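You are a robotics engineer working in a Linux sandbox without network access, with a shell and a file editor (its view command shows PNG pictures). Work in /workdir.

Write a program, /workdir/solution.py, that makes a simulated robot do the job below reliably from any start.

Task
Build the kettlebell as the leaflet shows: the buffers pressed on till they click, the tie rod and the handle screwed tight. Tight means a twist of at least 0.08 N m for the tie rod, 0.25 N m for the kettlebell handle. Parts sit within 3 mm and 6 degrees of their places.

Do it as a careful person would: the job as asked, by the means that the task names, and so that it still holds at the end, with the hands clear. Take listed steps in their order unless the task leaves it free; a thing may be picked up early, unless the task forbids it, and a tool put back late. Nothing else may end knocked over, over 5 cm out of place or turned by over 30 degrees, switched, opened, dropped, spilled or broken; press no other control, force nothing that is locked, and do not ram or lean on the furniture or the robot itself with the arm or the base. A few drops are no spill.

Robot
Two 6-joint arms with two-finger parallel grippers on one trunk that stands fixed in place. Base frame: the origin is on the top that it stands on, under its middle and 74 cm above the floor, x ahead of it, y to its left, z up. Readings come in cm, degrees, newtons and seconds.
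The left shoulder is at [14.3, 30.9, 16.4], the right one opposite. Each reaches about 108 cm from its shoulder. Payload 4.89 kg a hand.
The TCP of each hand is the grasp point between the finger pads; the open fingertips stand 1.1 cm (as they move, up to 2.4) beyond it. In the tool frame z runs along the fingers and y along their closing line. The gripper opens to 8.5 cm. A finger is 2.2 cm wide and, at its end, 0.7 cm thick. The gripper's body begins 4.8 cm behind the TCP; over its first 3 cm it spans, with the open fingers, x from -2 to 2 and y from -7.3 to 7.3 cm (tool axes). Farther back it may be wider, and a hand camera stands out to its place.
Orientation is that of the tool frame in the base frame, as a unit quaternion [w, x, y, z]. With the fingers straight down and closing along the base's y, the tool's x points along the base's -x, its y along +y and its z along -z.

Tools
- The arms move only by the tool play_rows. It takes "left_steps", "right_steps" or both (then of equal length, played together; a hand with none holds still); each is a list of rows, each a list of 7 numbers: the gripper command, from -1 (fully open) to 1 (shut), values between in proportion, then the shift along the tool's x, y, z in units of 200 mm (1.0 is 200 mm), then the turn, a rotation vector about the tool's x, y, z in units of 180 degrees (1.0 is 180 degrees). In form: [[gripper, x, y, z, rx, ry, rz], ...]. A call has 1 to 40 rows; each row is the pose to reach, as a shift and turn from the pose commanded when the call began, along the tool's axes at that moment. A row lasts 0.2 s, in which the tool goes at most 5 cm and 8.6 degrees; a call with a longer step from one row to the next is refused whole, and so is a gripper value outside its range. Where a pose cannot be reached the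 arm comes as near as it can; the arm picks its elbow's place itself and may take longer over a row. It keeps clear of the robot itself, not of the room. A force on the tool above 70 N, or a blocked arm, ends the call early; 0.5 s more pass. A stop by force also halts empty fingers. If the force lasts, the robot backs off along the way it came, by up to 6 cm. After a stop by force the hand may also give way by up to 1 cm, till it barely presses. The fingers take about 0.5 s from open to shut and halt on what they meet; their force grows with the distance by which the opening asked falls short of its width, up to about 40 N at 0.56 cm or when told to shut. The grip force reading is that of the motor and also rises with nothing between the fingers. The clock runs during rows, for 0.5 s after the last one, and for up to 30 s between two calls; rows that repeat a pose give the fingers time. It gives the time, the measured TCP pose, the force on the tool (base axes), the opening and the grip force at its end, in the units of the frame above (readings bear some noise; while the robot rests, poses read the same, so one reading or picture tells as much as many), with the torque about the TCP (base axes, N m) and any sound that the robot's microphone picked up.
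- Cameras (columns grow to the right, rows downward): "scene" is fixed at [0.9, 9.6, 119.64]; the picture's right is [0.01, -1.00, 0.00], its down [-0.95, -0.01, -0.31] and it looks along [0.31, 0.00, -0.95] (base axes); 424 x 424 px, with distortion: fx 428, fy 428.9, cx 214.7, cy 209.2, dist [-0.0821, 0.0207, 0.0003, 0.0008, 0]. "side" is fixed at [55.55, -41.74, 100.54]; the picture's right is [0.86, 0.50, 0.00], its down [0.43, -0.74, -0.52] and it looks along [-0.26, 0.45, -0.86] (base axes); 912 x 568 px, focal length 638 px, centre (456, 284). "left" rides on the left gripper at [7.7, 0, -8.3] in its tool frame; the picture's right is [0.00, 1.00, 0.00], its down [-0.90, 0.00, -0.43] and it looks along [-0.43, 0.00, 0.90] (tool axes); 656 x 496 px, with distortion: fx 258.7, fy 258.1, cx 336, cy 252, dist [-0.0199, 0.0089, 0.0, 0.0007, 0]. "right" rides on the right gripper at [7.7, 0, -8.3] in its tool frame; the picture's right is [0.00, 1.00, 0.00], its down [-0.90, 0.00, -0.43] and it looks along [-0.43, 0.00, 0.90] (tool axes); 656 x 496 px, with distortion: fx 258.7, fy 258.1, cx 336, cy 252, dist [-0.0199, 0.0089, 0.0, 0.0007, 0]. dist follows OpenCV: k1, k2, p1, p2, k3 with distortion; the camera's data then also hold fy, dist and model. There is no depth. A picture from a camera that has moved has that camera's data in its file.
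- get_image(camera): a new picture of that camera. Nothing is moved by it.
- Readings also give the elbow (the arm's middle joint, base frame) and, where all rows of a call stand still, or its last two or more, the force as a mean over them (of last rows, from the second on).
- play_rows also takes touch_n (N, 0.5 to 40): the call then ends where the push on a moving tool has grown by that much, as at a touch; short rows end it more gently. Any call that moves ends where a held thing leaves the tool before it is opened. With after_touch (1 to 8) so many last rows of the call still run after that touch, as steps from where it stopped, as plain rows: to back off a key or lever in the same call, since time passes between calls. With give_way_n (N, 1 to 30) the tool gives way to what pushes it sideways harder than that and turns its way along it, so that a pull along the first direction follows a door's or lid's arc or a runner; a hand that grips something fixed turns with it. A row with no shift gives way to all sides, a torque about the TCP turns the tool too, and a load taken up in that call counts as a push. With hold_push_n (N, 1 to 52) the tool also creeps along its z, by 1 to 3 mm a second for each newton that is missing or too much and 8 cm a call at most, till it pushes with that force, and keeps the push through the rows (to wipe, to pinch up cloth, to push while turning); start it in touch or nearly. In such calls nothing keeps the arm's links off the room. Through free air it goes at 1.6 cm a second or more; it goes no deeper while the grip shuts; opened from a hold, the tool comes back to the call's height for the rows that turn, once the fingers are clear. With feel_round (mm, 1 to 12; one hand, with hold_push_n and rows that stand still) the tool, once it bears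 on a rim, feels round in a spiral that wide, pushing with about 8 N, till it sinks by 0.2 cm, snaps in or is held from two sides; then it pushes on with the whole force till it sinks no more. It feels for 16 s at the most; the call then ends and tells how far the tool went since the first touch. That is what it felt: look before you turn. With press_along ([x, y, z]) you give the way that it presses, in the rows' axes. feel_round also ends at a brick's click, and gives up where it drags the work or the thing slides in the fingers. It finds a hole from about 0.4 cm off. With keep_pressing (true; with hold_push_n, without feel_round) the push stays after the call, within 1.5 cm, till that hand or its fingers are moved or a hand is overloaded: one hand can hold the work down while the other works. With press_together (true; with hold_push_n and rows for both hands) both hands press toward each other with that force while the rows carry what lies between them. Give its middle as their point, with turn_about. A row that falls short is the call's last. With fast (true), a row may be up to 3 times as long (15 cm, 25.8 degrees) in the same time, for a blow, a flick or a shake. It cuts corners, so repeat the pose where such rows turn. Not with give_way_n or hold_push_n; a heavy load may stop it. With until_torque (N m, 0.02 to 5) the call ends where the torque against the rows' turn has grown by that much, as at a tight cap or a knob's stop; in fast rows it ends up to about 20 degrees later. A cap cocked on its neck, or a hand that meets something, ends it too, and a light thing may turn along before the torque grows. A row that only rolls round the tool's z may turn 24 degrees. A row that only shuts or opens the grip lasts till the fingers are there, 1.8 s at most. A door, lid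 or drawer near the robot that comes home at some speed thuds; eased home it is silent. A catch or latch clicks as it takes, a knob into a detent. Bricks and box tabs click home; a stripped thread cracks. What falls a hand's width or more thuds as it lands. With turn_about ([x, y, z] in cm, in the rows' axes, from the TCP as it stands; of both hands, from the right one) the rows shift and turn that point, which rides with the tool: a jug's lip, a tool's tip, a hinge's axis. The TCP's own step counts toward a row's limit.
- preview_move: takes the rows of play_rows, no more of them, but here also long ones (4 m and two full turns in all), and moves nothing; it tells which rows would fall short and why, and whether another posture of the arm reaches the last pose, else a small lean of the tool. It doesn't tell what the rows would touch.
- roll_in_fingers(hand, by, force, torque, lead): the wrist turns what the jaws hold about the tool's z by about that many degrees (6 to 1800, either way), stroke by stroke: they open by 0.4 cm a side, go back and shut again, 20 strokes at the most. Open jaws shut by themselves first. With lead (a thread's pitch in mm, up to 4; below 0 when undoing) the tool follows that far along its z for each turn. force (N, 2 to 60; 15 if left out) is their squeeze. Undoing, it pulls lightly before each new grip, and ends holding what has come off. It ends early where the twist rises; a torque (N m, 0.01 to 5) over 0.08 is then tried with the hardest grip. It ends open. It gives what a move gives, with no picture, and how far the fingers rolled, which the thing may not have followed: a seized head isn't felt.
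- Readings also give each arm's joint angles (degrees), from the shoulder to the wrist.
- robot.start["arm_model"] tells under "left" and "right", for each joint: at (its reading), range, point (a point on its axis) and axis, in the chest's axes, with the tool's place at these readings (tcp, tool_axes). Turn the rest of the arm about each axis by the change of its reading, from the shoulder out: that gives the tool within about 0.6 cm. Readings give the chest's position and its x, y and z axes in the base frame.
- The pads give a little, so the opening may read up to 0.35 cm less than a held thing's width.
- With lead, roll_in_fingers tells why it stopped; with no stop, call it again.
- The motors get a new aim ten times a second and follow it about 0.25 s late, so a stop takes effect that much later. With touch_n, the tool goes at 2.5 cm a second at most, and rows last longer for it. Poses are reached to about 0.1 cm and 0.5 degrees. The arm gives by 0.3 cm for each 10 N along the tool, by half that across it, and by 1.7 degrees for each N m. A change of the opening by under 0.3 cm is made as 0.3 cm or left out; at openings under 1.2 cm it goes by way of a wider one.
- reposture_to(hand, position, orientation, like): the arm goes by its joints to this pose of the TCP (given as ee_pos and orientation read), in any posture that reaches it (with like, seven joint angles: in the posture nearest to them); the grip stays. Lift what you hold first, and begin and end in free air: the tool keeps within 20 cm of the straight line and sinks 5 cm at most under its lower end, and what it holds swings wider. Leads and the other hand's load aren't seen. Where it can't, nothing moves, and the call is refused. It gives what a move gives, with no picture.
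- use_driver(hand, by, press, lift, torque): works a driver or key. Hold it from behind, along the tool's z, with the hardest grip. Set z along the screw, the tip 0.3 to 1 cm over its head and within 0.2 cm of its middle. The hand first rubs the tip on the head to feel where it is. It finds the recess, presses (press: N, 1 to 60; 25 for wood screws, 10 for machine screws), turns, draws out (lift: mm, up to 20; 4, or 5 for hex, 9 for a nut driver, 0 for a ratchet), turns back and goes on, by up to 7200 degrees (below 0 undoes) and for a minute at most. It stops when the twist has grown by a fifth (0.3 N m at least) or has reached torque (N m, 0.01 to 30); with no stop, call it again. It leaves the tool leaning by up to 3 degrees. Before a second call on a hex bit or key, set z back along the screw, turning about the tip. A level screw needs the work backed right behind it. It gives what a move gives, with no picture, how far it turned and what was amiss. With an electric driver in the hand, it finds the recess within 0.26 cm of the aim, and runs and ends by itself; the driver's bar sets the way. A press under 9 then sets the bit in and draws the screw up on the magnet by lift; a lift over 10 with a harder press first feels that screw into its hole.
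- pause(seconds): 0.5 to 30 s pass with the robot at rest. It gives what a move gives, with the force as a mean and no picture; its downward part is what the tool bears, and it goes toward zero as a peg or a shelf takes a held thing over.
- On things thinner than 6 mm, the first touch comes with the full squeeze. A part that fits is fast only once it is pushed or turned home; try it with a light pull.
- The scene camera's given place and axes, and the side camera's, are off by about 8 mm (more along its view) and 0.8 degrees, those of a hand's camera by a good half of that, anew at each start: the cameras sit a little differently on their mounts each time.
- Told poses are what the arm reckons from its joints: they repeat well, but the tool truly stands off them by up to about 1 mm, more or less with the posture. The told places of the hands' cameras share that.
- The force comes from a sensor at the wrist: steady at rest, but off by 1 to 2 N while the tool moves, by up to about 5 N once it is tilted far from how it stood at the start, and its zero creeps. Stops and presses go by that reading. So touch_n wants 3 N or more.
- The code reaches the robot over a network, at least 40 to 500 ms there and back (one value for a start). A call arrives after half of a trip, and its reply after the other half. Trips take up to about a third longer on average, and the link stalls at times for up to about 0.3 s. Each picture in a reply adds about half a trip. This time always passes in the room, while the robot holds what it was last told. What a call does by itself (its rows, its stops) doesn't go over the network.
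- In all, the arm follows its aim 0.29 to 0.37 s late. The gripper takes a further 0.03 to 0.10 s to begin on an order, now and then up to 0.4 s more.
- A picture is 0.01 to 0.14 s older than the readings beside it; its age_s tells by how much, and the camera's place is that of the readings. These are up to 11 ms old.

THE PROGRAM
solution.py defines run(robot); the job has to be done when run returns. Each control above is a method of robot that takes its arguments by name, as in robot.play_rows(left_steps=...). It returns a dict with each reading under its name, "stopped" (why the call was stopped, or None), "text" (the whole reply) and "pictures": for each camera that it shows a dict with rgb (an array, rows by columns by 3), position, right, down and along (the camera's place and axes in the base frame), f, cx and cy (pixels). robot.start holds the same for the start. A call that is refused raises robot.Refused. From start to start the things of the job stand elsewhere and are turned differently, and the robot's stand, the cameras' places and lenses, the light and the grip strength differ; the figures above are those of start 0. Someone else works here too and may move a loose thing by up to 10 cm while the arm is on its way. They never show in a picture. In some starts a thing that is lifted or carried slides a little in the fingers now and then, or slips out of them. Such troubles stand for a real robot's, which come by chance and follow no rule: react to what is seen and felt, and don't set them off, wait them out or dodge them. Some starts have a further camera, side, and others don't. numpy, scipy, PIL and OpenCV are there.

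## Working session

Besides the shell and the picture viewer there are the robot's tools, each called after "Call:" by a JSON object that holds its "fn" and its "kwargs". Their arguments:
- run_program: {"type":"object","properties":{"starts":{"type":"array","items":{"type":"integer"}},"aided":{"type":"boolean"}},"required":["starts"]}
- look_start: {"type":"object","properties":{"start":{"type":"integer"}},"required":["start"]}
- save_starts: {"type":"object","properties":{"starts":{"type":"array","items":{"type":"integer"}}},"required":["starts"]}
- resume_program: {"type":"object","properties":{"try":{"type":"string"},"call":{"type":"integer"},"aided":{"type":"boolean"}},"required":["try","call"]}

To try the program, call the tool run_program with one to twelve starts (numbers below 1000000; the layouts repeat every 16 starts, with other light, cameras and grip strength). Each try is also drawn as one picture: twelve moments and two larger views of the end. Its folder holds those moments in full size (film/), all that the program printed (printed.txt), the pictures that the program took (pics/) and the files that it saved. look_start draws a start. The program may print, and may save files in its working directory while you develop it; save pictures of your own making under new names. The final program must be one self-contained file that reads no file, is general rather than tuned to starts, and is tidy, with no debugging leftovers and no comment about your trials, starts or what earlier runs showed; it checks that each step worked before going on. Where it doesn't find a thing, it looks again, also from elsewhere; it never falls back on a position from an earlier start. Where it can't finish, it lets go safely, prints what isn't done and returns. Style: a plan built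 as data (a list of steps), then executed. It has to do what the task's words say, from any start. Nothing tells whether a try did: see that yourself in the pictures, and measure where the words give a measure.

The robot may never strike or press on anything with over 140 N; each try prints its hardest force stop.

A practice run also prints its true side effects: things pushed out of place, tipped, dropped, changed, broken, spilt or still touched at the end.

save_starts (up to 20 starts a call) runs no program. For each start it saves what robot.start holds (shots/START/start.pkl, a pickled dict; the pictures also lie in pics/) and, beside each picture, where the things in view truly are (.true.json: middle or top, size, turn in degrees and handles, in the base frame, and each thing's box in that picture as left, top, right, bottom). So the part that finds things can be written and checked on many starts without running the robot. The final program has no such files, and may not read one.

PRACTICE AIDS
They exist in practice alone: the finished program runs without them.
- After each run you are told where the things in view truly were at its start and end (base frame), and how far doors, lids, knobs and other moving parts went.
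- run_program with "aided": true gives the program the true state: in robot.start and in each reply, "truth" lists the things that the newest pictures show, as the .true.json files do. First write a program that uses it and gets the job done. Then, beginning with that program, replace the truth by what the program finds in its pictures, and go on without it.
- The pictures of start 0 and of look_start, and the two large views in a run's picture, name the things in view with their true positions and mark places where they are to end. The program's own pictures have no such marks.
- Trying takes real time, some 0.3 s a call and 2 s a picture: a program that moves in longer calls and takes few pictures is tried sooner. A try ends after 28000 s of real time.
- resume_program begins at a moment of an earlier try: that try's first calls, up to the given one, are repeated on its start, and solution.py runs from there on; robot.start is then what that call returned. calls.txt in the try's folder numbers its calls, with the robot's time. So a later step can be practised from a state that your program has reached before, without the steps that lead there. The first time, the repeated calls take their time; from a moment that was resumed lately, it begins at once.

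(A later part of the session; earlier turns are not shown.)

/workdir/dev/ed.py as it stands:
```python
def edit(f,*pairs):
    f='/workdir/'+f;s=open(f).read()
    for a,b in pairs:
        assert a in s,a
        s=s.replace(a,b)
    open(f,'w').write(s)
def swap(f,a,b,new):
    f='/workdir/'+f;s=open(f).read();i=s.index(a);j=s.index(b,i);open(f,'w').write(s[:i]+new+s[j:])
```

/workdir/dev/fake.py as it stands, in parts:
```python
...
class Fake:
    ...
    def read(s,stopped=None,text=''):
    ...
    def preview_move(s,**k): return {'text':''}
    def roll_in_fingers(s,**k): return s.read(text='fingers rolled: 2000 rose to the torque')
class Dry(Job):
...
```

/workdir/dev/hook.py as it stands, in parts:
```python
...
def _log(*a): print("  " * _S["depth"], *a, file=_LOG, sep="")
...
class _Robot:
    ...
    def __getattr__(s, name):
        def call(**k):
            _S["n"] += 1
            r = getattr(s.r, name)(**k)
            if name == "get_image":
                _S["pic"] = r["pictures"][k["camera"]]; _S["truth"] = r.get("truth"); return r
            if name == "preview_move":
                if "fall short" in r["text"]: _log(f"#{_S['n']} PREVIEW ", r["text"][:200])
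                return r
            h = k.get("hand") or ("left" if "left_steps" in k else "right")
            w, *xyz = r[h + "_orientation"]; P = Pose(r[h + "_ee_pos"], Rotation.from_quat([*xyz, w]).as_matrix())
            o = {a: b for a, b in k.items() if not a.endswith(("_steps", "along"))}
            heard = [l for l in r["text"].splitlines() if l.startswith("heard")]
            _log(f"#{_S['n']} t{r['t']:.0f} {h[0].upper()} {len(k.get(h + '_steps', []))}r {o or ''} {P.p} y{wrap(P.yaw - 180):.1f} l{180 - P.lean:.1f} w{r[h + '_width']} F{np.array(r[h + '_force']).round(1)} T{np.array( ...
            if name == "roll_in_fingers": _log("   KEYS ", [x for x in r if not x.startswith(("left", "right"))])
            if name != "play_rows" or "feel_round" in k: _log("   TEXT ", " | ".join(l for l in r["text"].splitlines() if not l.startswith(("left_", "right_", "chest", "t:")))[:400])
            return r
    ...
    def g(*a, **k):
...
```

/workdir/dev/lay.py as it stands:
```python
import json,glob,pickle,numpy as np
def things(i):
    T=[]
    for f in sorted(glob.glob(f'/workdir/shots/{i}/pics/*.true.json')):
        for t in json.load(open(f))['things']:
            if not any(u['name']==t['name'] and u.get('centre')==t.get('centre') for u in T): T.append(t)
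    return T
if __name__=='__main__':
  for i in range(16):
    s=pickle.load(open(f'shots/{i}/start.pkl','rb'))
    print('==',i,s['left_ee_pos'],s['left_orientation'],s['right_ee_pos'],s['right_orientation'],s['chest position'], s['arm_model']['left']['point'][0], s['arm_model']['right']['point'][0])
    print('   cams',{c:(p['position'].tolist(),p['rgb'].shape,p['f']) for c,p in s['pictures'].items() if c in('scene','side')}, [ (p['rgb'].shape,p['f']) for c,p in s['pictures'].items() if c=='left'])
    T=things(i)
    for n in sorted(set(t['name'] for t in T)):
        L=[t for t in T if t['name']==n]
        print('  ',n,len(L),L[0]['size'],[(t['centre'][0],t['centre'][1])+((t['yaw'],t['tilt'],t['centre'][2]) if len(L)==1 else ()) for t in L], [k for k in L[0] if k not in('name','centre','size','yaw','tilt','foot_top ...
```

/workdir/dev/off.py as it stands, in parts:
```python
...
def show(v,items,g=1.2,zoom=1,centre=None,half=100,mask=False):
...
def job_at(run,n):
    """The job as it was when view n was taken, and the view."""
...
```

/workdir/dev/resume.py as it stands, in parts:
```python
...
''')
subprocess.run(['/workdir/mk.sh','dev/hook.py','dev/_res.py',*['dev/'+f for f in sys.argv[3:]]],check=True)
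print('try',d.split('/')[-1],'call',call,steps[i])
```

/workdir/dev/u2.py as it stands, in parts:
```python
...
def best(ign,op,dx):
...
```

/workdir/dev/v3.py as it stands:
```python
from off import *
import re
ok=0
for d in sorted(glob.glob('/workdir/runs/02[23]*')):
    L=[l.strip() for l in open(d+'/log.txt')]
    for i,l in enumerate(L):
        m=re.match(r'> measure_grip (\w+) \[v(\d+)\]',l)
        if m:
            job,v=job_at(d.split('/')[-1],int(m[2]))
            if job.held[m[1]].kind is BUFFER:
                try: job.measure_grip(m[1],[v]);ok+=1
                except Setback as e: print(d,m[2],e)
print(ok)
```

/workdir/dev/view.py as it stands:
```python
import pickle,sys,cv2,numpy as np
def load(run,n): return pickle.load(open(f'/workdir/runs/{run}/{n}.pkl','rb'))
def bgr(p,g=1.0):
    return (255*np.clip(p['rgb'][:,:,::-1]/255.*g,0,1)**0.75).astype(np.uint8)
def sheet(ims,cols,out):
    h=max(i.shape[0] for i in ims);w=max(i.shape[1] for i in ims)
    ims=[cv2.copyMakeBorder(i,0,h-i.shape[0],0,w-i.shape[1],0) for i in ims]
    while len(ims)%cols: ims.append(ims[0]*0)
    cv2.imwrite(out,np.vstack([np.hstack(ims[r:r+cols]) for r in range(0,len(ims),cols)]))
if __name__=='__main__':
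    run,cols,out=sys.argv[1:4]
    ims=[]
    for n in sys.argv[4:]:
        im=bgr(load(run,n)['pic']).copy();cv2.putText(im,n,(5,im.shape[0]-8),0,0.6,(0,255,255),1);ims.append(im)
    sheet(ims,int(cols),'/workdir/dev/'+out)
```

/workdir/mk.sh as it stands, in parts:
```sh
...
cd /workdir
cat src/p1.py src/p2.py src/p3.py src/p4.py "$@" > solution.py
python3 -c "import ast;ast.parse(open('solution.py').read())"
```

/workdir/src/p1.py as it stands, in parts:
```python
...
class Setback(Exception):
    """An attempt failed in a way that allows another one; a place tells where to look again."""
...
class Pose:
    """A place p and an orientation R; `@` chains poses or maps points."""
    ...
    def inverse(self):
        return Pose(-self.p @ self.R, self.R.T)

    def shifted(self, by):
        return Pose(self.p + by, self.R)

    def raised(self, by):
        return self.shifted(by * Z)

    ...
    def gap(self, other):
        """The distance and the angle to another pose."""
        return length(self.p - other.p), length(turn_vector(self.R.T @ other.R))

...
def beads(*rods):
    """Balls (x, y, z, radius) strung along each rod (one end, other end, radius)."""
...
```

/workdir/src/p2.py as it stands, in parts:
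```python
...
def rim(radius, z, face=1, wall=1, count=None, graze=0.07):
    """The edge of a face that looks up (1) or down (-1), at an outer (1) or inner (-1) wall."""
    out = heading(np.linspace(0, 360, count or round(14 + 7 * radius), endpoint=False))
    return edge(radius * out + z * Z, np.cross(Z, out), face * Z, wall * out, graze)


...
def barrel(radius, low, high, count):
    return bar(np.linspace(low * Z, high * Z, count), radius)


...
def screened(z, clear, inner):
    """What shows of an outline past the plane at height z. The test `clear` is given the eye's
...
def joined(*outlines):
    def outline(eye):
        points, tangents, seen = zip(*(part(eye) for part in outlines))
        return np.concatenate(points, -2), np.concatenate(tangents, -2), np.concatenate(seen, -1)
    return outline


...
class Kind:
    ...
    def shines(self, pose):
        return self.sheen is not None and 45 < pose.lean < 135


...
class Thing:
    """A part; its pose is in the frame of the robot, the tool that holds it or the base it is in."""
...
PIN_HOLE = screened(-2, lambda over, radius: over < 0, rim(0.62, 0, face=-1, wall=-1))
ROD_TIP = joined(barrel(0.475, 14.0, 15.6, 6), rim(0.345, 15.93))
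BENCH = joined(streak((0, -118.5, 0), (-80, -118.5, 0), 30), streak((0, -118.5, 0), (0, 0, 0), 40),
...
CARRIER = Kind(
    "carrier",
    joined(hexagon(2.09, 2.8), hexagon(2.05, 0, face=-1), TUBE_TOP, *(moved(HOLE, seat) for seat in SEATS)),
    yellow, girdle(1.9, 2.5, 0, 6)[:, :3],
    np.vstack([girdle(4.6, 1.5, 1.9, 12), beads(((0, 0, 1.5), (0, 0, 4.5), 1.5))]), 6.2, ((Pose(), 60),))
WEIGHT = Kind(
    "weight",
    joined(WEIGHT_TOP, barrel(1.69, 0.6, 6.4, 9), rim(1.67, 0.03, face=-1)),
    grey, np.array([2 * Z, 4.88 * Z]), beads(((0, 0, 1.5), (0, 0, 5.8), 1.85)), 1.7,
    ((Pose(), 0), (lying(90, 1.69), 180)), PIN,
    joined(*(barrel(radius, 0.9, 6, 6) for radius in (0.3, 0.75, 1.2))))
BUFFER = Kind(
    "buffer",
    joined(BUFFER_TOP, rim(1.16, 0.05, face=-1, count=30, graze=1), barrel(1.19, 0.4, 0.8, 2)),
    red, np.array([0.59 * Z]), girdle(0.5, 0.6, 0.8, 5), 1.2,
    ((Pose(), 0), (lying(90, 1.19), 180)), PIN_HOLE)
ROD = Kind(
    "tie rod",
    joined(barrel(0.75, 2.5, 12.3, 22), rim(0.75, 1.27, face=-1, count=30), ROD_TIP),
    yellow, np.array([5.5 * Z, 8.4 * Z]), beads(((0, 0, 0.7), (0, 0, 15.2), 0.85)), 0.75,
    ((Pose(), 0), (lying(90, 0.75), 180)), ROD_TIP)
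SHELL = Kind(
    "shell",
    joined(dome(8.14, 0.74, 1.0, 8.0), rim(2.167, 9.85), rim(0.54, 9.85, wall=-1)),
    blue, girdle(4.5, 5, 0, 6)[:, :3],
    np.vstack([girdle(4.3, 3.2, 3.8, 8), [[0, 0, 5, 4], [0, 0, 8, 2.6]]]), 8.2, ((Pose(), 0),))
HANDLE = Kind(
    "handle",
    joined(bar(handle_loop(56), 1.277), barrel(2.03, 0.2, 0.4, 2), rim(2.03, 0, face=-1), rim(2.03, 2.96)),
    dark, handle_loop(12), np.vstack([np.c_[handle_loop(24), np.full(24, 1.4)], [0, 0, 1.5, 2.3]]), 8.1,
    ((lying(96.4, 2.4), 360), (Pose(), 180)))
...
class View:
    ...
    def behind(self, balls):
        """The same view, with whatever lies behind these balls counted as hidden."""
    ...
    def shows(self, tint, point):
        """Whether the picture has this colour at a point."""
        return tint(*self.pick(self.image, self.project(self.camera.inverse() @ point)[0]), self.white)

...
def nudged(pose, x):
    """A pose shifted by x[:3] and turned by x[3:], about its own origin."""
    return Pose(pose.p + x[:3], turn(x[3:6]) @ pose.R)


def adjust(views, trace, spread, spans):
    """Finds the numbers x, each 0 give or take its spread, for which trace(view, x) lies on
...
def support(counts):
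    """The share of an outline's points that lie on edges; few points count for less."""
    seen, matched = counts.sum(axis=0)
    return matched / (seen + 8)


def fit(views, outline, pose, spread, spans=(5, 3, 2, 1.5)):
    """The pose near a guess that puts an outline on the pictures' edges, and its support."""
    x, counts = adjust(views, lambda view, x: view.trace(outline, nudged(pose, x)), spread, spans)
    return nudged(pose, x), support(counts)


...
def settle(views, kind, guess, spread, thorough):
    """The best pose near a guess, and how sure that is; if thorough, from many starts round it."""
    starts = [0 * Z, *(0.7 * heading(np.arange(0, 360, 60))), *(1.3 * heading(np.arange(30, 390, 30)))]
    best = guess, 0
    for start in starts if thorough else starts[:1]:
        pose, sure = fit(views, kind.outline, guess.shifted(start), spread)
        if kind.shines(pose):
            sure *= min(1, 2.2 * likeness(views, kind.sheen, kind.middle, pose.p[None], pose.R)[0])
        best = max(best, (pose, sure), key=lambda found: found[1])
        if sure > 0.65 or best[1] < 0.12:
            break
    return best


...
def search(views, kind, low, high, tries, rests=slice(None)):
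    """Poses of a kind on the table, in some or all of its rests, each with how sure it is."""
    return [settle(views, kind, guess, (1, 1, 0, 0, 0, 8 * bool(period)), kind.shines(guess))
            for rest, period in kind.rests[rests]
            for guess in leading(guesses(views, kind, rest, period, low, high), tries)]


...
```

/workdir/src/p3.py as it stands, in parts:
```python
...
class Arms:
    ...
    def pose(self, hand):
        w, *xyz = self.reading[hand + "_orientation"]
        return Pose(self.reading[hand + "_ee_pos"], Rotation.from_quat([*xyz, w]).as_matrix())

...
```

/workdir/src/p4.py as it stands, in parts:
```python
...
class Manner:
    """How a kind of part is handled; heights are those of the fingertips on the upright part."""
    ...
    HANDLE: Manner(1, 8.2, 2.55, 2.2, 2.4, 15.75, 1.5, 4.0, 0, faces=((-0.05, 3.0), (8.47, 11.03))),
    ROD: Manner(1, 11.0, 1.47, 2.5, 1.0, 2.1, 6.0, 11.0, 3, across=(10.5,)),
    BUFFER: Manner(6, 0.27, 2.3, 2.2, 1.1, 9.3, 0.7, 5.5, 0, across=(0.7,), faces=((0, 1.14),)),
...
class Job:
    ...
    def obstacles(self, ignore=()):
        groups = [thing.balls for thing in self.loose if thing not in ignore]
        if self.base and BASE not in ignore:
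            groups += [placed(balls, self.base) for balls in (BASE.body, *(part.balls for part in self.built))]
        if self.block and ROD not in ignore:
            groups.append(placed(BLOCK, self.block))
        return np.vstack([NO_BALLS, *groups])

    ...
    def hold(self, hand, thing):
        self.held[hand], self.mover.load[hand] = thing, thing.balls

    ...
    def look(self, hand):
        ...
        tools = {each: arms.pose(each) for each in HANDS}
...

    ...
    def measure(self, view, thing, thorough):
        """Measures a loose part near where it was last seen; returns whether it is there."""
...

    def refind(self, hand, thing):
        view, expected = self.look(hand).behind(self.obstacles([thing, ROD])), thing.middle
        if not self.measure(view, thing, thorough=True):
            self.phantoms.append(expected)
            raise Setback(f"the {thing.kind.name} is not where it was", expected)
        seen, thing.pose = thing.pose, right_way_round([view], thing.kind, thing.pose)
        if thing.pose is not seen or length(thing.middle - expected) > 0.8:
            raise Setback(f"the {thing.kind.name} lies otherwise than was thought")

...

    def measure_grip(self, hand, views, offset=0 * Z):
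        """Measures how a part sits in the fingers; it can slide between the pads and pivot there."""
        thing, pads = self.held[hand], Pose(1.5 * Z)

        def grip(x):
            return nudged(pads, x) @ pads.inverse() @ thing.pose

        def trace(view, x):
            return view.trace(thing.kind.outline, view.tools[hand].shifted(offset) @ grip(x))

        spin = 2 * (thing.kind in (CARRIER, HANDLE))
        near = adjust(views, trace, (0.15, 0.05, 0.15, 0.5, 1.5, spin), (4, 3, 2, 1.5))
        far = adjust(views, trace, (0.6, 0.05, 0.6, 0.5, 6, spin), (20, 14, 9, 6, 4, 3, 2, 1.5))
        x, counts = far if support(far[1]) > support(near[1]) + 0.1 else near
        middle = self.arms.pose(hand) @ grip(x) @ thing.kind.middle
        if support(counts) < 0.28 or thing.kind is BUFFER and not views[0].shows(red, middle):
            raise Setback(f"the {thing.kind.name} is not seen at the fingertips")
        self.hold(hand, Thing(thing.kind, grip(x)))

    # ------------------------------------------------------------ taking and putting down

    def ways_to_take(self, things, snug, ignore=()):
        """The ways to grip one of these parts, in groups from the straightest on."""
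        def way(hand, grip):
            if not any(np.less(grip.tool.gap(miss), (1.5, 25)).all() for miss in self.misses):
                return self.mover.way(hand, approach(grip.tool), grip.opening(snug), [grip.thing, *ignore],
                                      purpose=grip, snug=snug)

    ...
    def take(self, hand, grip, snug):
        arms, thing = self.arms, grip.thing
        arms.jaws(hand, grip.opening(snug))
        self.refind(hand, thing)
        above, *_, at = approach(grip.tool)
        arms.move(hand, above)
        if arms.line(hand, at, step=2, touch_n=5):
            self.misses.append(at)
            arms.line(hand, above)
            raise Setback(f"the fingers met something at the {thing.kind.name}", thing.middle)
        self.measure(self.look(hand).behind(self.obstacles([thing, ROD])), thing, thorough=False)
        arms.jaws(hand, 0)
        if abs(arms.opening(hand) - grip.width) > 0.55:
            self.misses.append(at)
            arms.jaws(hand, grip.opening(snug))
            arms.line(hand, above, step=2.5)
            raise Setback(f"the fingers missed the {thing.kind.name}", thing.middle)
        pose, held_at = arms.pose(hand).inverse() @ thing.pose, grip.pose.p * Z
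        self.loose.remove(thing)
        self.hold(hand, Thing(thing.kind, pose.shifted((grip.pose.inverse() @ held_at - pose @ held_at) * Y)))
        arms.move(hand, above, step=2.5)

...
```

View /workdir/dev/a.png

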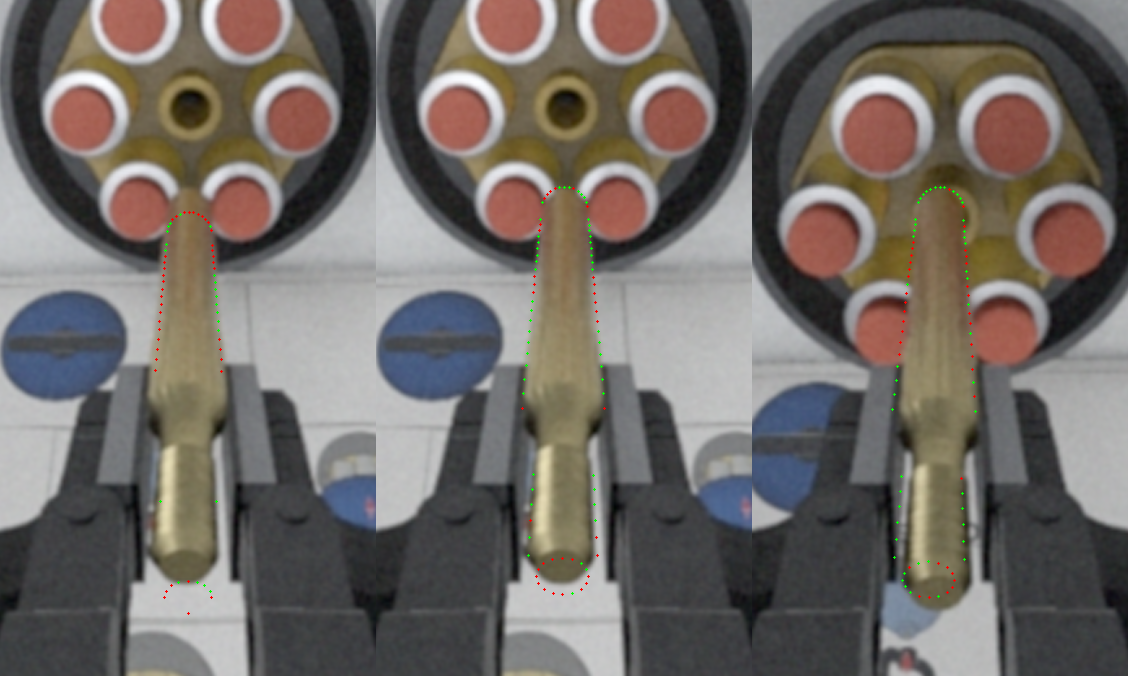

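```bash
cd /workdir/dev && cat > v5.py <<'EOF'
import re,glob
for f in sorted(glob.glob('/workdir/runs/019*/log.txt')+glob.glob('/workdir/runs/02[24]*/log.txt')):
    L=[l.strip() for l in open(f)]
    for i,l in enumerate(L):
        if l.startswith('> measure_grip') and L[i+3].startswith('='):
            s=[float(re.search(r'sup (\S+)',x)[1]) for x in L[i+1:i+3]];k=int(s[1]>s[0]+.1)
            x=[float(a) for a in re.search(r'x\[(.*?)\]',L[i+1+k])[1].split()]
            if k or max(map(abs,x[:3]))>0.25 or s[0]<0.45: print(f.split('/')[-2],l[15:40],re.search(r'=\s+([a-z ]+)<',L[i+3])[1],'|',L[i+1][7:],'|',L[i+2][7:])
EOF
python3 v5.py | cut -c1-200
```

```text
019_start0 left [v64] buffer | x[-0.02 -0.01  0.03  0.02 -0.04  0.  ] sup 0.42 n[16 10] | x[-0.08 -0.01  0.16  0.02 -2.48  0.  ] sup 0.50 n[16 12]
019_start0 left [v68] buffer | x[-0.02  0.    0.03 -0.   -0.01  0.  ] sup 0.42 n[16 10] | x[-0.12 -0.01  0.19  0.01 -2.71  0.  ] sup 0.46 n[16 11]
019_start0 right [v82] buffer | x[-0.01  0.03  0.03 -0.04  0.07  0.  ] sup 0.32 n[17  8] | x[-0.09  0.01  0.18 -0.01 -1.8   0.  ] sup 0.44 n[17 11]
019_start0 left [v88] buffer | x[-0.02 -0.02  0.03  0.02  0.01  0.  ] sup 0.38 n[16  9] | x[-0.09 -0.01  0.15  0.02 -1.99  0.  ] sup 0.46 n[16 11]
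019_start1 left [v77] buffer | x[-0.   -0.01  0.02  0.01 -0.04  0.  ] sup 0.44 n[17 11] | x[-0.05 -0.    0.11  0.   -1.96  0.  ] sup 0.48 n[17 12]
019_start3 left [v127] buffer | x[-0.03  0.01  0.05 -0.01 -0.05  0.  ] sup 0.50 n[18 13] | x[-0.16 -0.01  0.28  0.01 -3.52  0.  ] sup 0.65 n[18 17]
019_start4 left [v55] buffer | x[-0.03  0.01  0.02 -0.01  0.03  0.  ] sup 0.40 n[17 10] | x[-0.08  0.    0.11 -0.   -1.32  0.  ] sup 0.44 n[17 11]
019_start4 left [v59] buffer | x[ 0.02 -0.01  0.    0.01 -0.08  0.  ] sup 0.43 n[15 10] | x[ 0.01 -0.01  0.04  0.02 -0.86  0.  ] sup 0.43 n[15 10]
019_start4 right [v67] buffer | x[-0.03 -0.02  0.05  0.03  0.02  0.  ] sup 0.33 n[16  8] | x[-0.09 -0.03  0.15  0.04 -1.03  0.  ] sup 0.42 n[16 10]
019_start4 right [v71] buffer | x[-0.04  0.    0.03 -0.01  0.02  0.  ] sup 0.43 n[15 10] | x[-0.09 -0.01  0.12  0.01 -0.84  0.  ] sup 0.43 n[15 10]
022_start2 left [v29] carrier | x[-0.11 -0.    0.26 -0.2  -3.09 -1.39] sup 0.55 n[165  96] | x[  0.12   0.    -0.03  -0.08 -11.46  -1.4 ] sup 0.86 n[142 129]
022_start2 right [v37] weight | x[ 0.01 -0.01  0.27 -0.16  0.23  0.  ] sup 0.73 n[56 47] | x[-0.01 -0.01  0.31 -0.19  0.32  0.  ] sup 0.72 n[57 47]
022_start5 left [v61] buffer | x[ 0.   -0.    0.01 -0.   -0.03  0.  ] sup 0.42 n[16 10] | x[-0.17  0.01  0.22 -0.01 -0.96  0.  ] sup 0.46 n[16 11]
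022_start5 right [v65] buffer | x[-0.05  0.01 -0.03 -0.01 -0.05  0.  ] sup 0.39 n[15  9] | x[-0.17 -0.01  0.13  0.02 -1.3   0.  ] sup 0.39 n[15  9]
022_start5 right [v83] tie rod | x[ 0.03  0.    0.04 -0.19  0.25  0.  ] sup 0.52 n[53 32] | x[ 0.65 -0.07 -0.34  0.09  2.24  0.  ] sup 0.69 n[66 51]
022_start6 left [v87] buffer | x[-0.04  0.02  0.08 -0.03  0.23  0.  ] sup 0.40 n[17 10] | x[-0.11  0.02  0.2  -0.03 -0.36  0.  ] sup 0.40 n[17 10]
022_start6 right [v99] buffer | x[-0.04 -0.01  0.05  0.01 -0.04  0.  ] sup 0.50 n[16 12] | x[-0.11 -0.    0.21  0.01 -3.09  0.  ] sup 0.62 n[16 15]
022_start6 left [v114, v115] [ 0.04  handle | x[-0.08  0.1   0.19 -2.82 -0.89 -0.37] sup 0.50 n[250 128] | x[-0.12  0.07  0.15 -4.21 -0.34 -0.14] sup 0.70 n[250 181]
024_start2 right [v3] buffer | x[-0.02 -0.01  0.05  0.01 -0.1   0.  ] sup 0.48 n[17 12] | x[-0.06 -0.01  0.16  0.02 -3.09  0.  ] sup 0.60 n[17 15]
024_start2 left [v23] tie rod | x[ 0.02 -0.01  0.02 -0.16  0.3   0.  ] sup 0.40 n[60 27] | x[ 0.26 -0.   -0.17  0.32  4.49  0.  ] sup 0.45 n[66 33]
024_start2 left [v24] tie rod | x[ 0.    0.    0.04  0.02 -1.14  0.  ] sup 0.55 n[63 39] | x[ 0.78 -0.06 -0.49  0.39  0.93  0.  ] sup 0.78 n[82 70]
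024_start2 right [v27] shell | x[-0.08  0.04  0.29  0.08  0.92  0.  ] sup 0.64 n[112  77] | x[ 0.1   0.01  0.29 -0.13 -0.24  0.  ] sup 0.81 n[115 100]
```

```bash
cd /workdir && for d in runs/019_start{0,3,4} runs/022_start{1,5,6} runs/024_start2; do sed -n '/===== insert_rod/,/===== screw_rod/p' $d/log.txt | grep -A14 "take\|> refind " | grep "LOOK\|settle\|> refind \|adjust" | head -5 | cut -c1-110 | tr -s ' ' | tr '\n' '|'; echo; done; cd dev; cat > v4.py <<'EOF'
from off import *
ims=[]
for run,n in (('024',19),('024',20),('022_start5',81),('022_start5',82)):
    job,v=job_at(run,n);t=[t for t in job.loose if t.kind is ROD][0]
    true=Pose((25.5,-18.5,0)) if run=='024' else Pose((30.5,-13.5,0))
    v=v.behind(job.obstacles([t,ROD]))
    p,s=fit([v],ROD.outline,true,(0.2,0.2,0,0,0,0),(3,2,1.5));print(t.pose.p,p.p,s,settle([v],ROD,true,(1,1,0,0,0,0),True)[0].p)
    im=show(v,[(ROD.outline,p)],zoom=2.4,centre=true@(10*Z),half=130);ims.append(im[:,150:-150])
cv2.imwrite('a.png',np.hstack(ims))
EOF
python3 v4.py
```

```text
 > refind left tie rod<[30.42 -3.6 0. ] yaw 0.0 lean 0.0>| #389 LOOK v90 left| adjust x[-0.01 -0.01 0. 0. 0. 0. ] sup 0.57 n[84 52]| > refind left tie rod<[30.41 -3.6 0. ] yaw 0.0 lean 0.0>| #392 LOOK v91 left|
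 > refind right tie rod<[ 30.4 -18.52 0. ] yaw 0.0 lean 0.0>| #529 LOOK v133 right| adjust x[ 0.09 -0.05 0. 0. 0. 0. ] sup 0.59 n[85 55]| > refind right tie rod<[ 30.48 -18.57 0. ] yaw 0.0 lean 0.0>| #532 LOOK v134 right|
 > refind right tie rod<[30.49 -3.53 0. ] yaw 0.0 lean 0.0>| #334 LOOK v82 right| adjust x[0.06 0.05 0. 0. 0. 0. ] sup 0.71 n[86 67]| > refind right tie rod<[30.55 -3.48 0. ] yaw 0.0 lean 0.0>| #337 LOOK v83 right|
 > refind left tie rod<[30.53 -8.51 0. ] yaw 0.0 lean 0.0>| #431 LOOK v96 left| settle [0.08 0.05 0. ] 0.72| #434 LOOK v97 left| settle [0.12 0.1 0. ] 0.51|
 > refind right tie rod<[ 30.47 -13.53 0. ] yaw 0.0 lean 0.0>| #368 LOOK v81 right| settle [0.7 0.31 0. ] 0.58| #371 LOOK v82 right| settle [ 0.26 -0. 0. ] 0.47|
 > refind right tie rod<[ 25.5 -18.57 0. ] yaw 0.0 lean 0.0>| #493 LOOK v101 right| settle [0.09 0.1 0. ] 0.62| #496 LOOK v102 right| settle [0.19 0.08 0. ] 0.53|
 > refind left tie rod<[ 25.5 -18.49 0. ] yaw 0.0 lean 0.0>| #122 LOOK v19 left| settle [ 0.78 -0.05 0. ] 0.58| #125 LOOK v20 left| settle [ 0.07 -0.07 0. ] 0.61|
[ 25.5   -18.489   0.   ] [ 25.566 -18.52    0.   ] 0.5263157894736842 [ 26.287 -18.536   0.   ]
[ 26.284 -18.543   0.   ] [ 25.315 -18.525   0.   ] 0.5638297872340425 [ 25.715 -18.544   0.   ]
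[ 30.472 -13.528   0.   ] [ 30.551 -13.529   0.   ] 0.5053763440860215 [ 31.178 -13.216   0.   ]
[ 31.172 -13.213   0.   ] [ 30.578 -13.555   0.   ] 0.4731182795698925 [ 31.394 -13.397   0.   ]
```

View /workdir/dev/a.png

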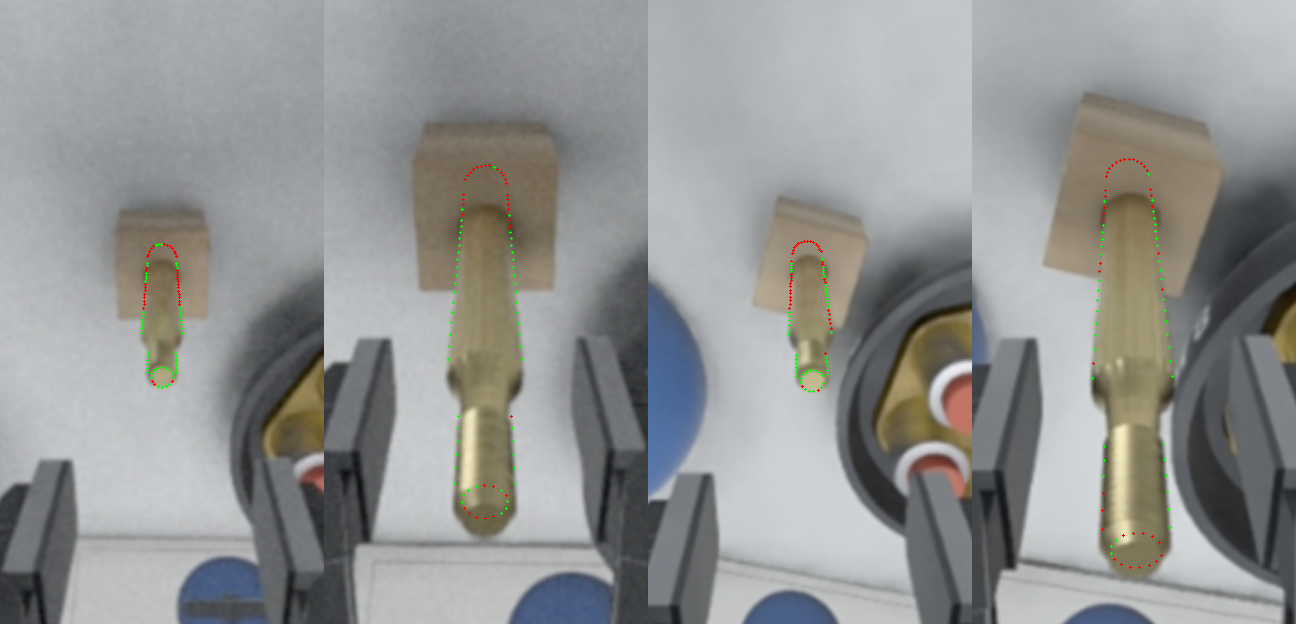

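```bash
cd /workdir/dev && cat > v6.py <<'EOF'
from off import *
S=[('019_start0',90,91),('019_start3',133,134),('019_start4',82,83),('022_start1',96,97),('022_start5',81,82),('022_start6',101,102),('024',19,20)]
ims=[]
for run,a,b in S:
    job,v=job_at(run,a);_,w=job_at(run,b);t=[t for t in job.loose if t.kind is ROD][0]
    V=[x.behind(job.obstacles([t,ROD])) for x in (v,w)];best=[]
    for z0 in (15.9,16.1,16.3):
      for dx in (-.2,0,.2):
        def trace(view,x):
            o=joined(barrel(0.75,5.6,12.3,10),barrel(0.475,14,15.6,4),rim(0.345+x[3],z0+x[2],count=24),screened(4,lambda a,b:a>0,rim(0.8+x[5],5+x[4],wall=-1,count=24)))
            return view.trace(o,t.pose.shifted([x[0]+dx,x[1],0]))
        x,c=adjust(V,trace,(.3,.3,.3,.05,.2,.05),(6,4,3,2,1.5));best.append((support(c),z0+x[2],.345+x[3],5+x[4],.8+x[5],x[0]+dx,x[1]))
    print(run,np.array(max(best)).round(2))
EOF
python3 v6.py
```

```text
019_start0 [ 0.76 16.16  0.35  5.01  0.87  0.07  0.08]
019_start3 [ 0.73 16.18  0.35  5.15  0.89 -0.02 -0.07]
019_start4 [ 0.69 16.12  0.36  4.99  0.88  0.01 -0.02]
022_start1 [ 0.8  16.12  0.35  5.    0.88  0.04 -0.01]
022_start5 [ 0.69 16.15  0.34  4.9   0.82 -0.01 -0.06]
022_start6 [ 0.79 16.15  0.35  5.04  0.88 -0.    0.04]
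024 [ 0.74 16.14  0.35  5.05  0.88 -0.03 -0.04]
```

```bash
cd /workdir/dev && cat > _e.py <<'EOF'
from ed import *
edit('src/p2.py',('ROD_TIP = joined(barrel(0.475, 14.0, 15.6, 6), rim(0.345, 15.93))','ROD_TIP = joined(barrel(0.475, 14.2, 15.7, 5), rim(0.35, 16.15, count=22))'),
('beads(((0, 0, 0.7), (0, 0, 15.2), 0.85))','beads(((0, 0, 0.9), (0, 0, 15.4), 0.85))'),
('''        best = max(best, (pose, sure), key=lambda found: found[1])
''','''        if sure > best[1] + 0.04:
            best = pose, sure
'''))
edit('src/p4.py',('self.look(hand).behind(self.obstacles([thing, ROD])), thing.middle','self.look(hand).behind(self.obstacles([thing])), thing.middle'),
('self.measure(self.look(hand).behind(self.obstacles([thing, ROD])), thing','self.measure(self.look(hand).behind(self.obstacles([thing])), thing'),
('ROD: Manner(1, 11.0, 1.47, 2.5, 1.0, 2.1, 6.0, 11.0, 3,','ROD: Manner(1, 11.0, 1.47, 2.5, 1.0, 2.1, 6.0, 11.0, 8,'))
edit('src/p3.py',('''        angle = re.search(r"fingers rolled: (\\d+)", self.reading["text"])
        return int(angle[1]) if angle else 0, "rose to the torque" in self.reading["text"]
''','''        return abs(self.reading.get("fingers rolled", 0)), "rose to the torque" in self.reading["text"]
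'''))
edit('dev/fake.py',("return s.read(text='fingers rolled: 2000 rose to the torque')","return {**s.read(text='rose to the torque'),'fingers rolled':2000}"))
edit('dev/hook.py',('''            if name == "roll_in_fingers": _log("   KEYS ", [x for x in r if not x.startswith(("left", "right"))])
''',''))
EOF
python3 _e.py; cat > v7.py <<'EOF'
from off import *
S=[('019_start0',90,91,(.07,.08)),('019_start3',133,134,(-.02,-.07)),('019_start4',82,83,(.01,-.02)),('022_start1',96,97,(.04,-.01)),('022_start5',81,82,(0,-.06)),('022_start6',101,102,(0,.04)),('024',19,20,(-.03,-.04))]
for run,a,b,d in S:
    job,v=job_at(run,a);_,w=job_at(run,b);t=[t for t in job.loose if t.kind is ROD][0];true=t.pose.p[:2]+d;out=[]
    for x,th in ((v,True),(w,False)):
        p,s=settle([x.behind(job.obstacles([t]))],ROD,t.pose,(1,1,0,0,0,0),th);t.pose=p;out.append(f'{(p.p[:2]-true).round(2)} {s:.2f}')
    print(run,*out)
EOF
python3 v7.py; cat > v8.py <<'EOF'
from off import *
import re,collections
rng=np.random.default_rng(0);E=collections.defaultdict(list)
for d in sorted(glob.glob('/workdir/runs/019*')+glob.glob('/workdir/runs/022_start[156]')):
    L=[l.strip() for l in open(d+'/log.txt')];cnt=collections.Counter()
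    for i,l in enumerate(L):
        m=re.match(r'> measure_grip (\w+) \[v(\d+)\]',l)
        if m:
            h=m[1];job,v=job_at(d.split('/')[-1],int(m[2]));k=job.held[h].kind;cnt[k]+=1
            if cnt[k]>(2 if k in(WEIGHT,BUFFER) else 1): continue
            try: job.measure_grip(h,[v]);job.measure_grip(h,[v])
            except Setback: print('unseen',d,m[2]);continue
            ref=job.held[h].pose
            for n in range(4):
                a=rng.uniform(0,6.28);r=rng.uniform(.3,1.0)*(.5 if k is BUFFER else 1);pads=Pose(1.5*Z)
                job.hold(h,Thing(k,nudged(pads,np.array([r*np.cos(a),0,r*np.sin(a),0,rng.uniform(-8,8),0]))@pads.inverse()@ref))
                try: job.measure_grip(h,[v]);e=job.held[h].pose.p-ref.p;E[k.name].append((abs(e[0]),abs(e[2]),job.held[h].pose.gap(ref)[1]))
                except Setback: E[k.name].append((-1,-1,-1))
for k,e in E.items():
    e=np.array(e);g=e[e[:,0]>=0];print(k,len(e),'unseen',len(e)-len(g),'bad x>.3:',(g[:,0]>.3).sum(),'z>.35:',(g[:,1]>.35).sum(),'ang>3:',(g[:,2]>3).sum(),'med',np.median(g,0).round(2))
EOF
python3 v8.py
```

```text
019_start0 [ 0.   -0.02] 0.66 [-0.  0.] 0.82
019_start3 [ 0.02 -0.02] 0.70 [0.02 0.02] 0.68
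019_start4 [-0.02  0.  ] 0.83 [ 0.02 -0.07] 0.55
022_start1 [-0.02  0.  ] 0.84 [-0.03 -0.04] 0.66
022_start5 [-0.01  0.03] 0.62 [ 0.   -0.01] 0.69
022_start6 [0.   0.01] 0.68 [0. 0.] 0.77
024 [ 0.66 -0.02] 0.61 [ 0.65 -0.07] 0.62
carrier 28 unseen 3 bad x>.3: 0 z>.35: 1 ang>3: 1 med [0.   0.   0.01]
weight 56 unseen 1 bad x>.3: 8 z>.35: 11 ang>3: 9 med [0.02 0.13 1.22]
buffer 56 unseen 0 bad x>.3: 7 z>.35: 5 ang>3: 32 med [0.1  0.12 3.68]
tie rod 24 unseen 0 bad x>.3: 11 z>.35: 12 ang>3: 10 med [0.22 0.35 2.52]
shell 24 unseen 0 bad x>.3: 0 z>.35: 0 ang>3: 8 med [0.   0.   0.02]
```

```bash
cd /workdir/dev && cat > _e.py <<'EOF'
from ed import *
edit('src/p2.py',('''        if sure > 0.65 or best[1] < 0.12:
''','''        if sure > (0.65 if kind.shines(pose) else 0.45) or best[1] < 0.12:
'''))
edit('dev/v8.py',("a=rng.uniform(0,6.28);r=rng.uniform(.3,1.0)*(.5 if k is BUFFER else 1)","a=rng.normal(-1.57,.15);r=rng.uniform(.2,1.3)*(.4 if k is BUFFER else 1)"),("rng.uniform(-8,8)","rng.normal(0,1)*{CARRIER:8,SHELL:4}.get(k,2)"))
EOF
python3 _e.py; python3 v7.py | tail -3; python3 v8.py
```

```text
022_start5 [-0.01  0.03] 0.62 [ 0.   -0.01] 0.69
022_start6 [0.   0.01] 0.68 [0. 0.] 0.77
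024 [0.   0.01] 0.57 [-0.01  0.01] 0.81
carrier 28 unseen 3 bad x>.3: 2 z>.35: 3 ang>3: 4 med [0.   0.   0.02]
weight 56 unseen 0 bad x>.3: 6 z>.35: 15 ang>3: 7 med [0.02 0.11 0.54]
buffer 56 unseen 0 bad x>.3: 2 z>.35: 4 ang>3: 10 med [0.06 0.07 1.56]
tie rod 24 unseen 0 bad x>.3: 12 z>.35: 15 ang>3: 7 med [0.3  0.46 1.19]
shell 24 unseen 1 bad x>.3: 0 z>.35: 0 ang>3: 5 med [0.   0.   0.02]
```

```bash
cd /workdir/dev && cat > _e.py <<'EOF'
from ed import *
swap('src/p4.py','    def measure_grip','    # ------------------------------------------------------------ taking','''    def measure_grip(self, hand, views, offset=0 * Z):
        """Measures how a part sits in the fingers; it can slide between the pads and pivot there."""
        thing, pads = self.held[hand], Pose(1.5 * Z)
        spin = 2 * (thing.kind in (CARRIER, HANDLE))
        near = (0.15, 0.05, 0.15, 0.5, 1.5, spin), (4, 3, 2, 1.5)
        far = (0.6, 0.05, 0.6, 0.5, 6, spin), (20, 14, 9, 6, 4, 3, 2, 1.5)

        def measured(slide, freedom, handicap):
            def grip(x):
                return nudged(pads.raised(slide), x) @ pads.inverse() @ thing.pose

            def trace(view, x):
                return view.trace(thing.kind.outline, view.tools[hand].shifted(offset) @ grip(x))

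            x, counts = adjust(views, trace, *freedom)
            return support(counts) - handicap, grip(x)

        sure, pose = max((measured(0, near, 0), measured(0, far, 0.1), measured(0.8, far, 0.1),
                          *(measured(slide, near, 0.05) for slide in (0.4, 0.8, 1.2))),
                         key=lambda each: each[0])
        middle = self.arms.pose(hand) @ pose @ thing.kind.middle
        if sure < 0.28 or thing.kind is BUFFER and not views[0].shows(red, middle):
            raise Setback(f"the {thing.kind.name} is not seen at the fingertips")
        self.hold(hand, Thing(thing.kind, pose))

''')
EOF
python3 _e.py; python3 v8.py; python3 v3.py | cut -c15-35 | tr '\n' ' '; cat > v9.py <<'EOF'
from off import *
import re,collections
E=collections.defaultdict(list)
for d in sorted(glob.glob('/workdir/runs/019*')+glob.glob('/workdir/runs/022_start[156]')):
    L=[l.strip() for l in open(d+'/log.txt')]
    for i,l in enumerate(L):
        m=re.match(r'> measure_grip (\w+) \[v(\d+)\]',l)
        if m:
            h=m[1];job,v=job_at(d.split('/')[-1],int(m[2]));k=job.held[h].kind;ref=job.held[h].pose
            try: job.measure_grip(h,[v])
            except Setback: print('unseen',d,m[2]);continue
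            e=job.held[h].pose.p-ref.p;a=job.held[h].pose.gap(ref)[1];E[k.name].append(np.r_[e,a])
            if np.abs(e).max()>.25: print(d[-10:],m[2],k.name,e.round(2),round(a,1))
for k,e in E.items(): print(k,len(e),np.mean(e,0).round(2),np.std(e,0).round(2))
EOF
python3 v9.py
```

```text
carrier 28 unseen 0 bad x>.3: 0 z>.35: 0 ang>3: 0 med [0.   0.   0.04]
weight 56 unseen 0 bad x>.3: 0 z>.35: 0 ang>3: 0 med [0.01 0.04 0.46]
buffer 56 unseen 0 bad x>.3: 0 z>.35: 0 ang>3: 7 med [0.05 0.06 1.28]
tie rod 24 unseen 0 bad x>.3: 6 z>.35: 10 ang>3: 2 med [0.08 0.18 0.46]
shell 24 unseen 1 bad x>.3: 0 z>.35: 0 ang>3: 0 med [0.   0.   0.01]
022_start2 79 the buf 022_start2 86 the buf 022_start2 87 the buf 022_start2 89 the buf 022_start2 92 the buf 022_start2 95 the buf 022_start2 98 the buf 022_start2 99 the buf 022_start2 100 the bu 022_start2 104 the bu 022_start2 105 the bu 022_start2 106 the bu 022_start2 107 the bu 022_start2 110 the bu 022_start2 111 the bu 022_start2 112 the bu 022_start2 118 the bu 022_start2 119 the bu 022_start2 122 the bu 022_start2 123 the bu 022_start2 125 the bu 022_start2 128 the bu 022_start2 129 the bu 022_start2 130 the bu 022_start2 131 the bu 023_start2 3 the buff 023_start2 4 the buff  019_start0 39 weight [ 0.09 -0.02  0.4 ] 1.0
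019_start0 68 buffer [-0.25 -0.01  0.28] 4.3
019_start0 93 tie rod [0.36 0.01 1.23] 1.4
019_start3 127 buffer [-0.23 -0.01  0.28] 3.5
019_start3 136 tie rod [-0.19 -0.02  0.75] 0.7
019_start4 55 buffer [-0.29 -0.03  0.31] 4.6
019_start4 85 tie rod [-0.2   0.02  0.77] 0.8
022_start1 103 tie rod [-0.12  0.01  0.72] 0.9
022_start5 83 tie rod [ 0.94 -0.06  0.09] 0.2
022_start5 84 tie rod [-0.12  0.03  0.54] 1.4
022_start6 99 buffer [-0.23  0.    0.26] 4.1
022_start6 103 tie rod [ 0.04 -0.01  0.71] 0.0
022_start6 104 tie rod [ 0.67 -0.    0.63] 2.7
carrier 14 [ 0.   -0.01 -0.01  0.21] [0.01 0.02 0.02 0.11]
weight 84 [ 0.01 -0.   -0.01  0.3 ] [0.03 0.02 0.06 0.24]
buffer 78 [-0.01 -0.01 -0.01  0.5 ] [0.08 0.03 0.1  1.06]
tie rod 12 [ 0.16 -0.01  0.5   0.82] [0.34 0.03 0.36 0.71]
shell 12 [ 0.04 -0.   -0.02  0.2 ] [0.05 0.02 0.07 0.15]
```

```bash
cd /workdir/dev && cat > v4.py <<'EOF'
from off import *
ims=[]
for run,n in (('019_start3',135),('019_start3',136),('022_start6',103)):
    job,v=job_at(run,n);h=v.hand;ref=job.held[h].pose;job.measure_grip(h,[v]);new=job.held[h].pose;print(ref.p,new.p,v.read[h+'_ee_pos'])
    for pose in (ref,new):
        im=show(v,[(ROD.outline,v.tools[h]@pose)],zoom=3,centre=v.tools[h]@(4*Z),half=125);ims.append(im[:,270:-270])
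cv2.imwrite('a.png',np.hstack(ims))
EOF
python3 v4.py
```

```text
[-0.422 -0.009 13.436] [-0.222  0.019 13.532] [39.26, -5.38, 26.46]
[-0.167  0.014 13.407] [-0.36  -0.001 14.154] [36.65, -6.74, 22.1]
[-0.268  0.012 13.439] [-0.226  0.003 14.148] [31.9, -5.8, 26.55]
```

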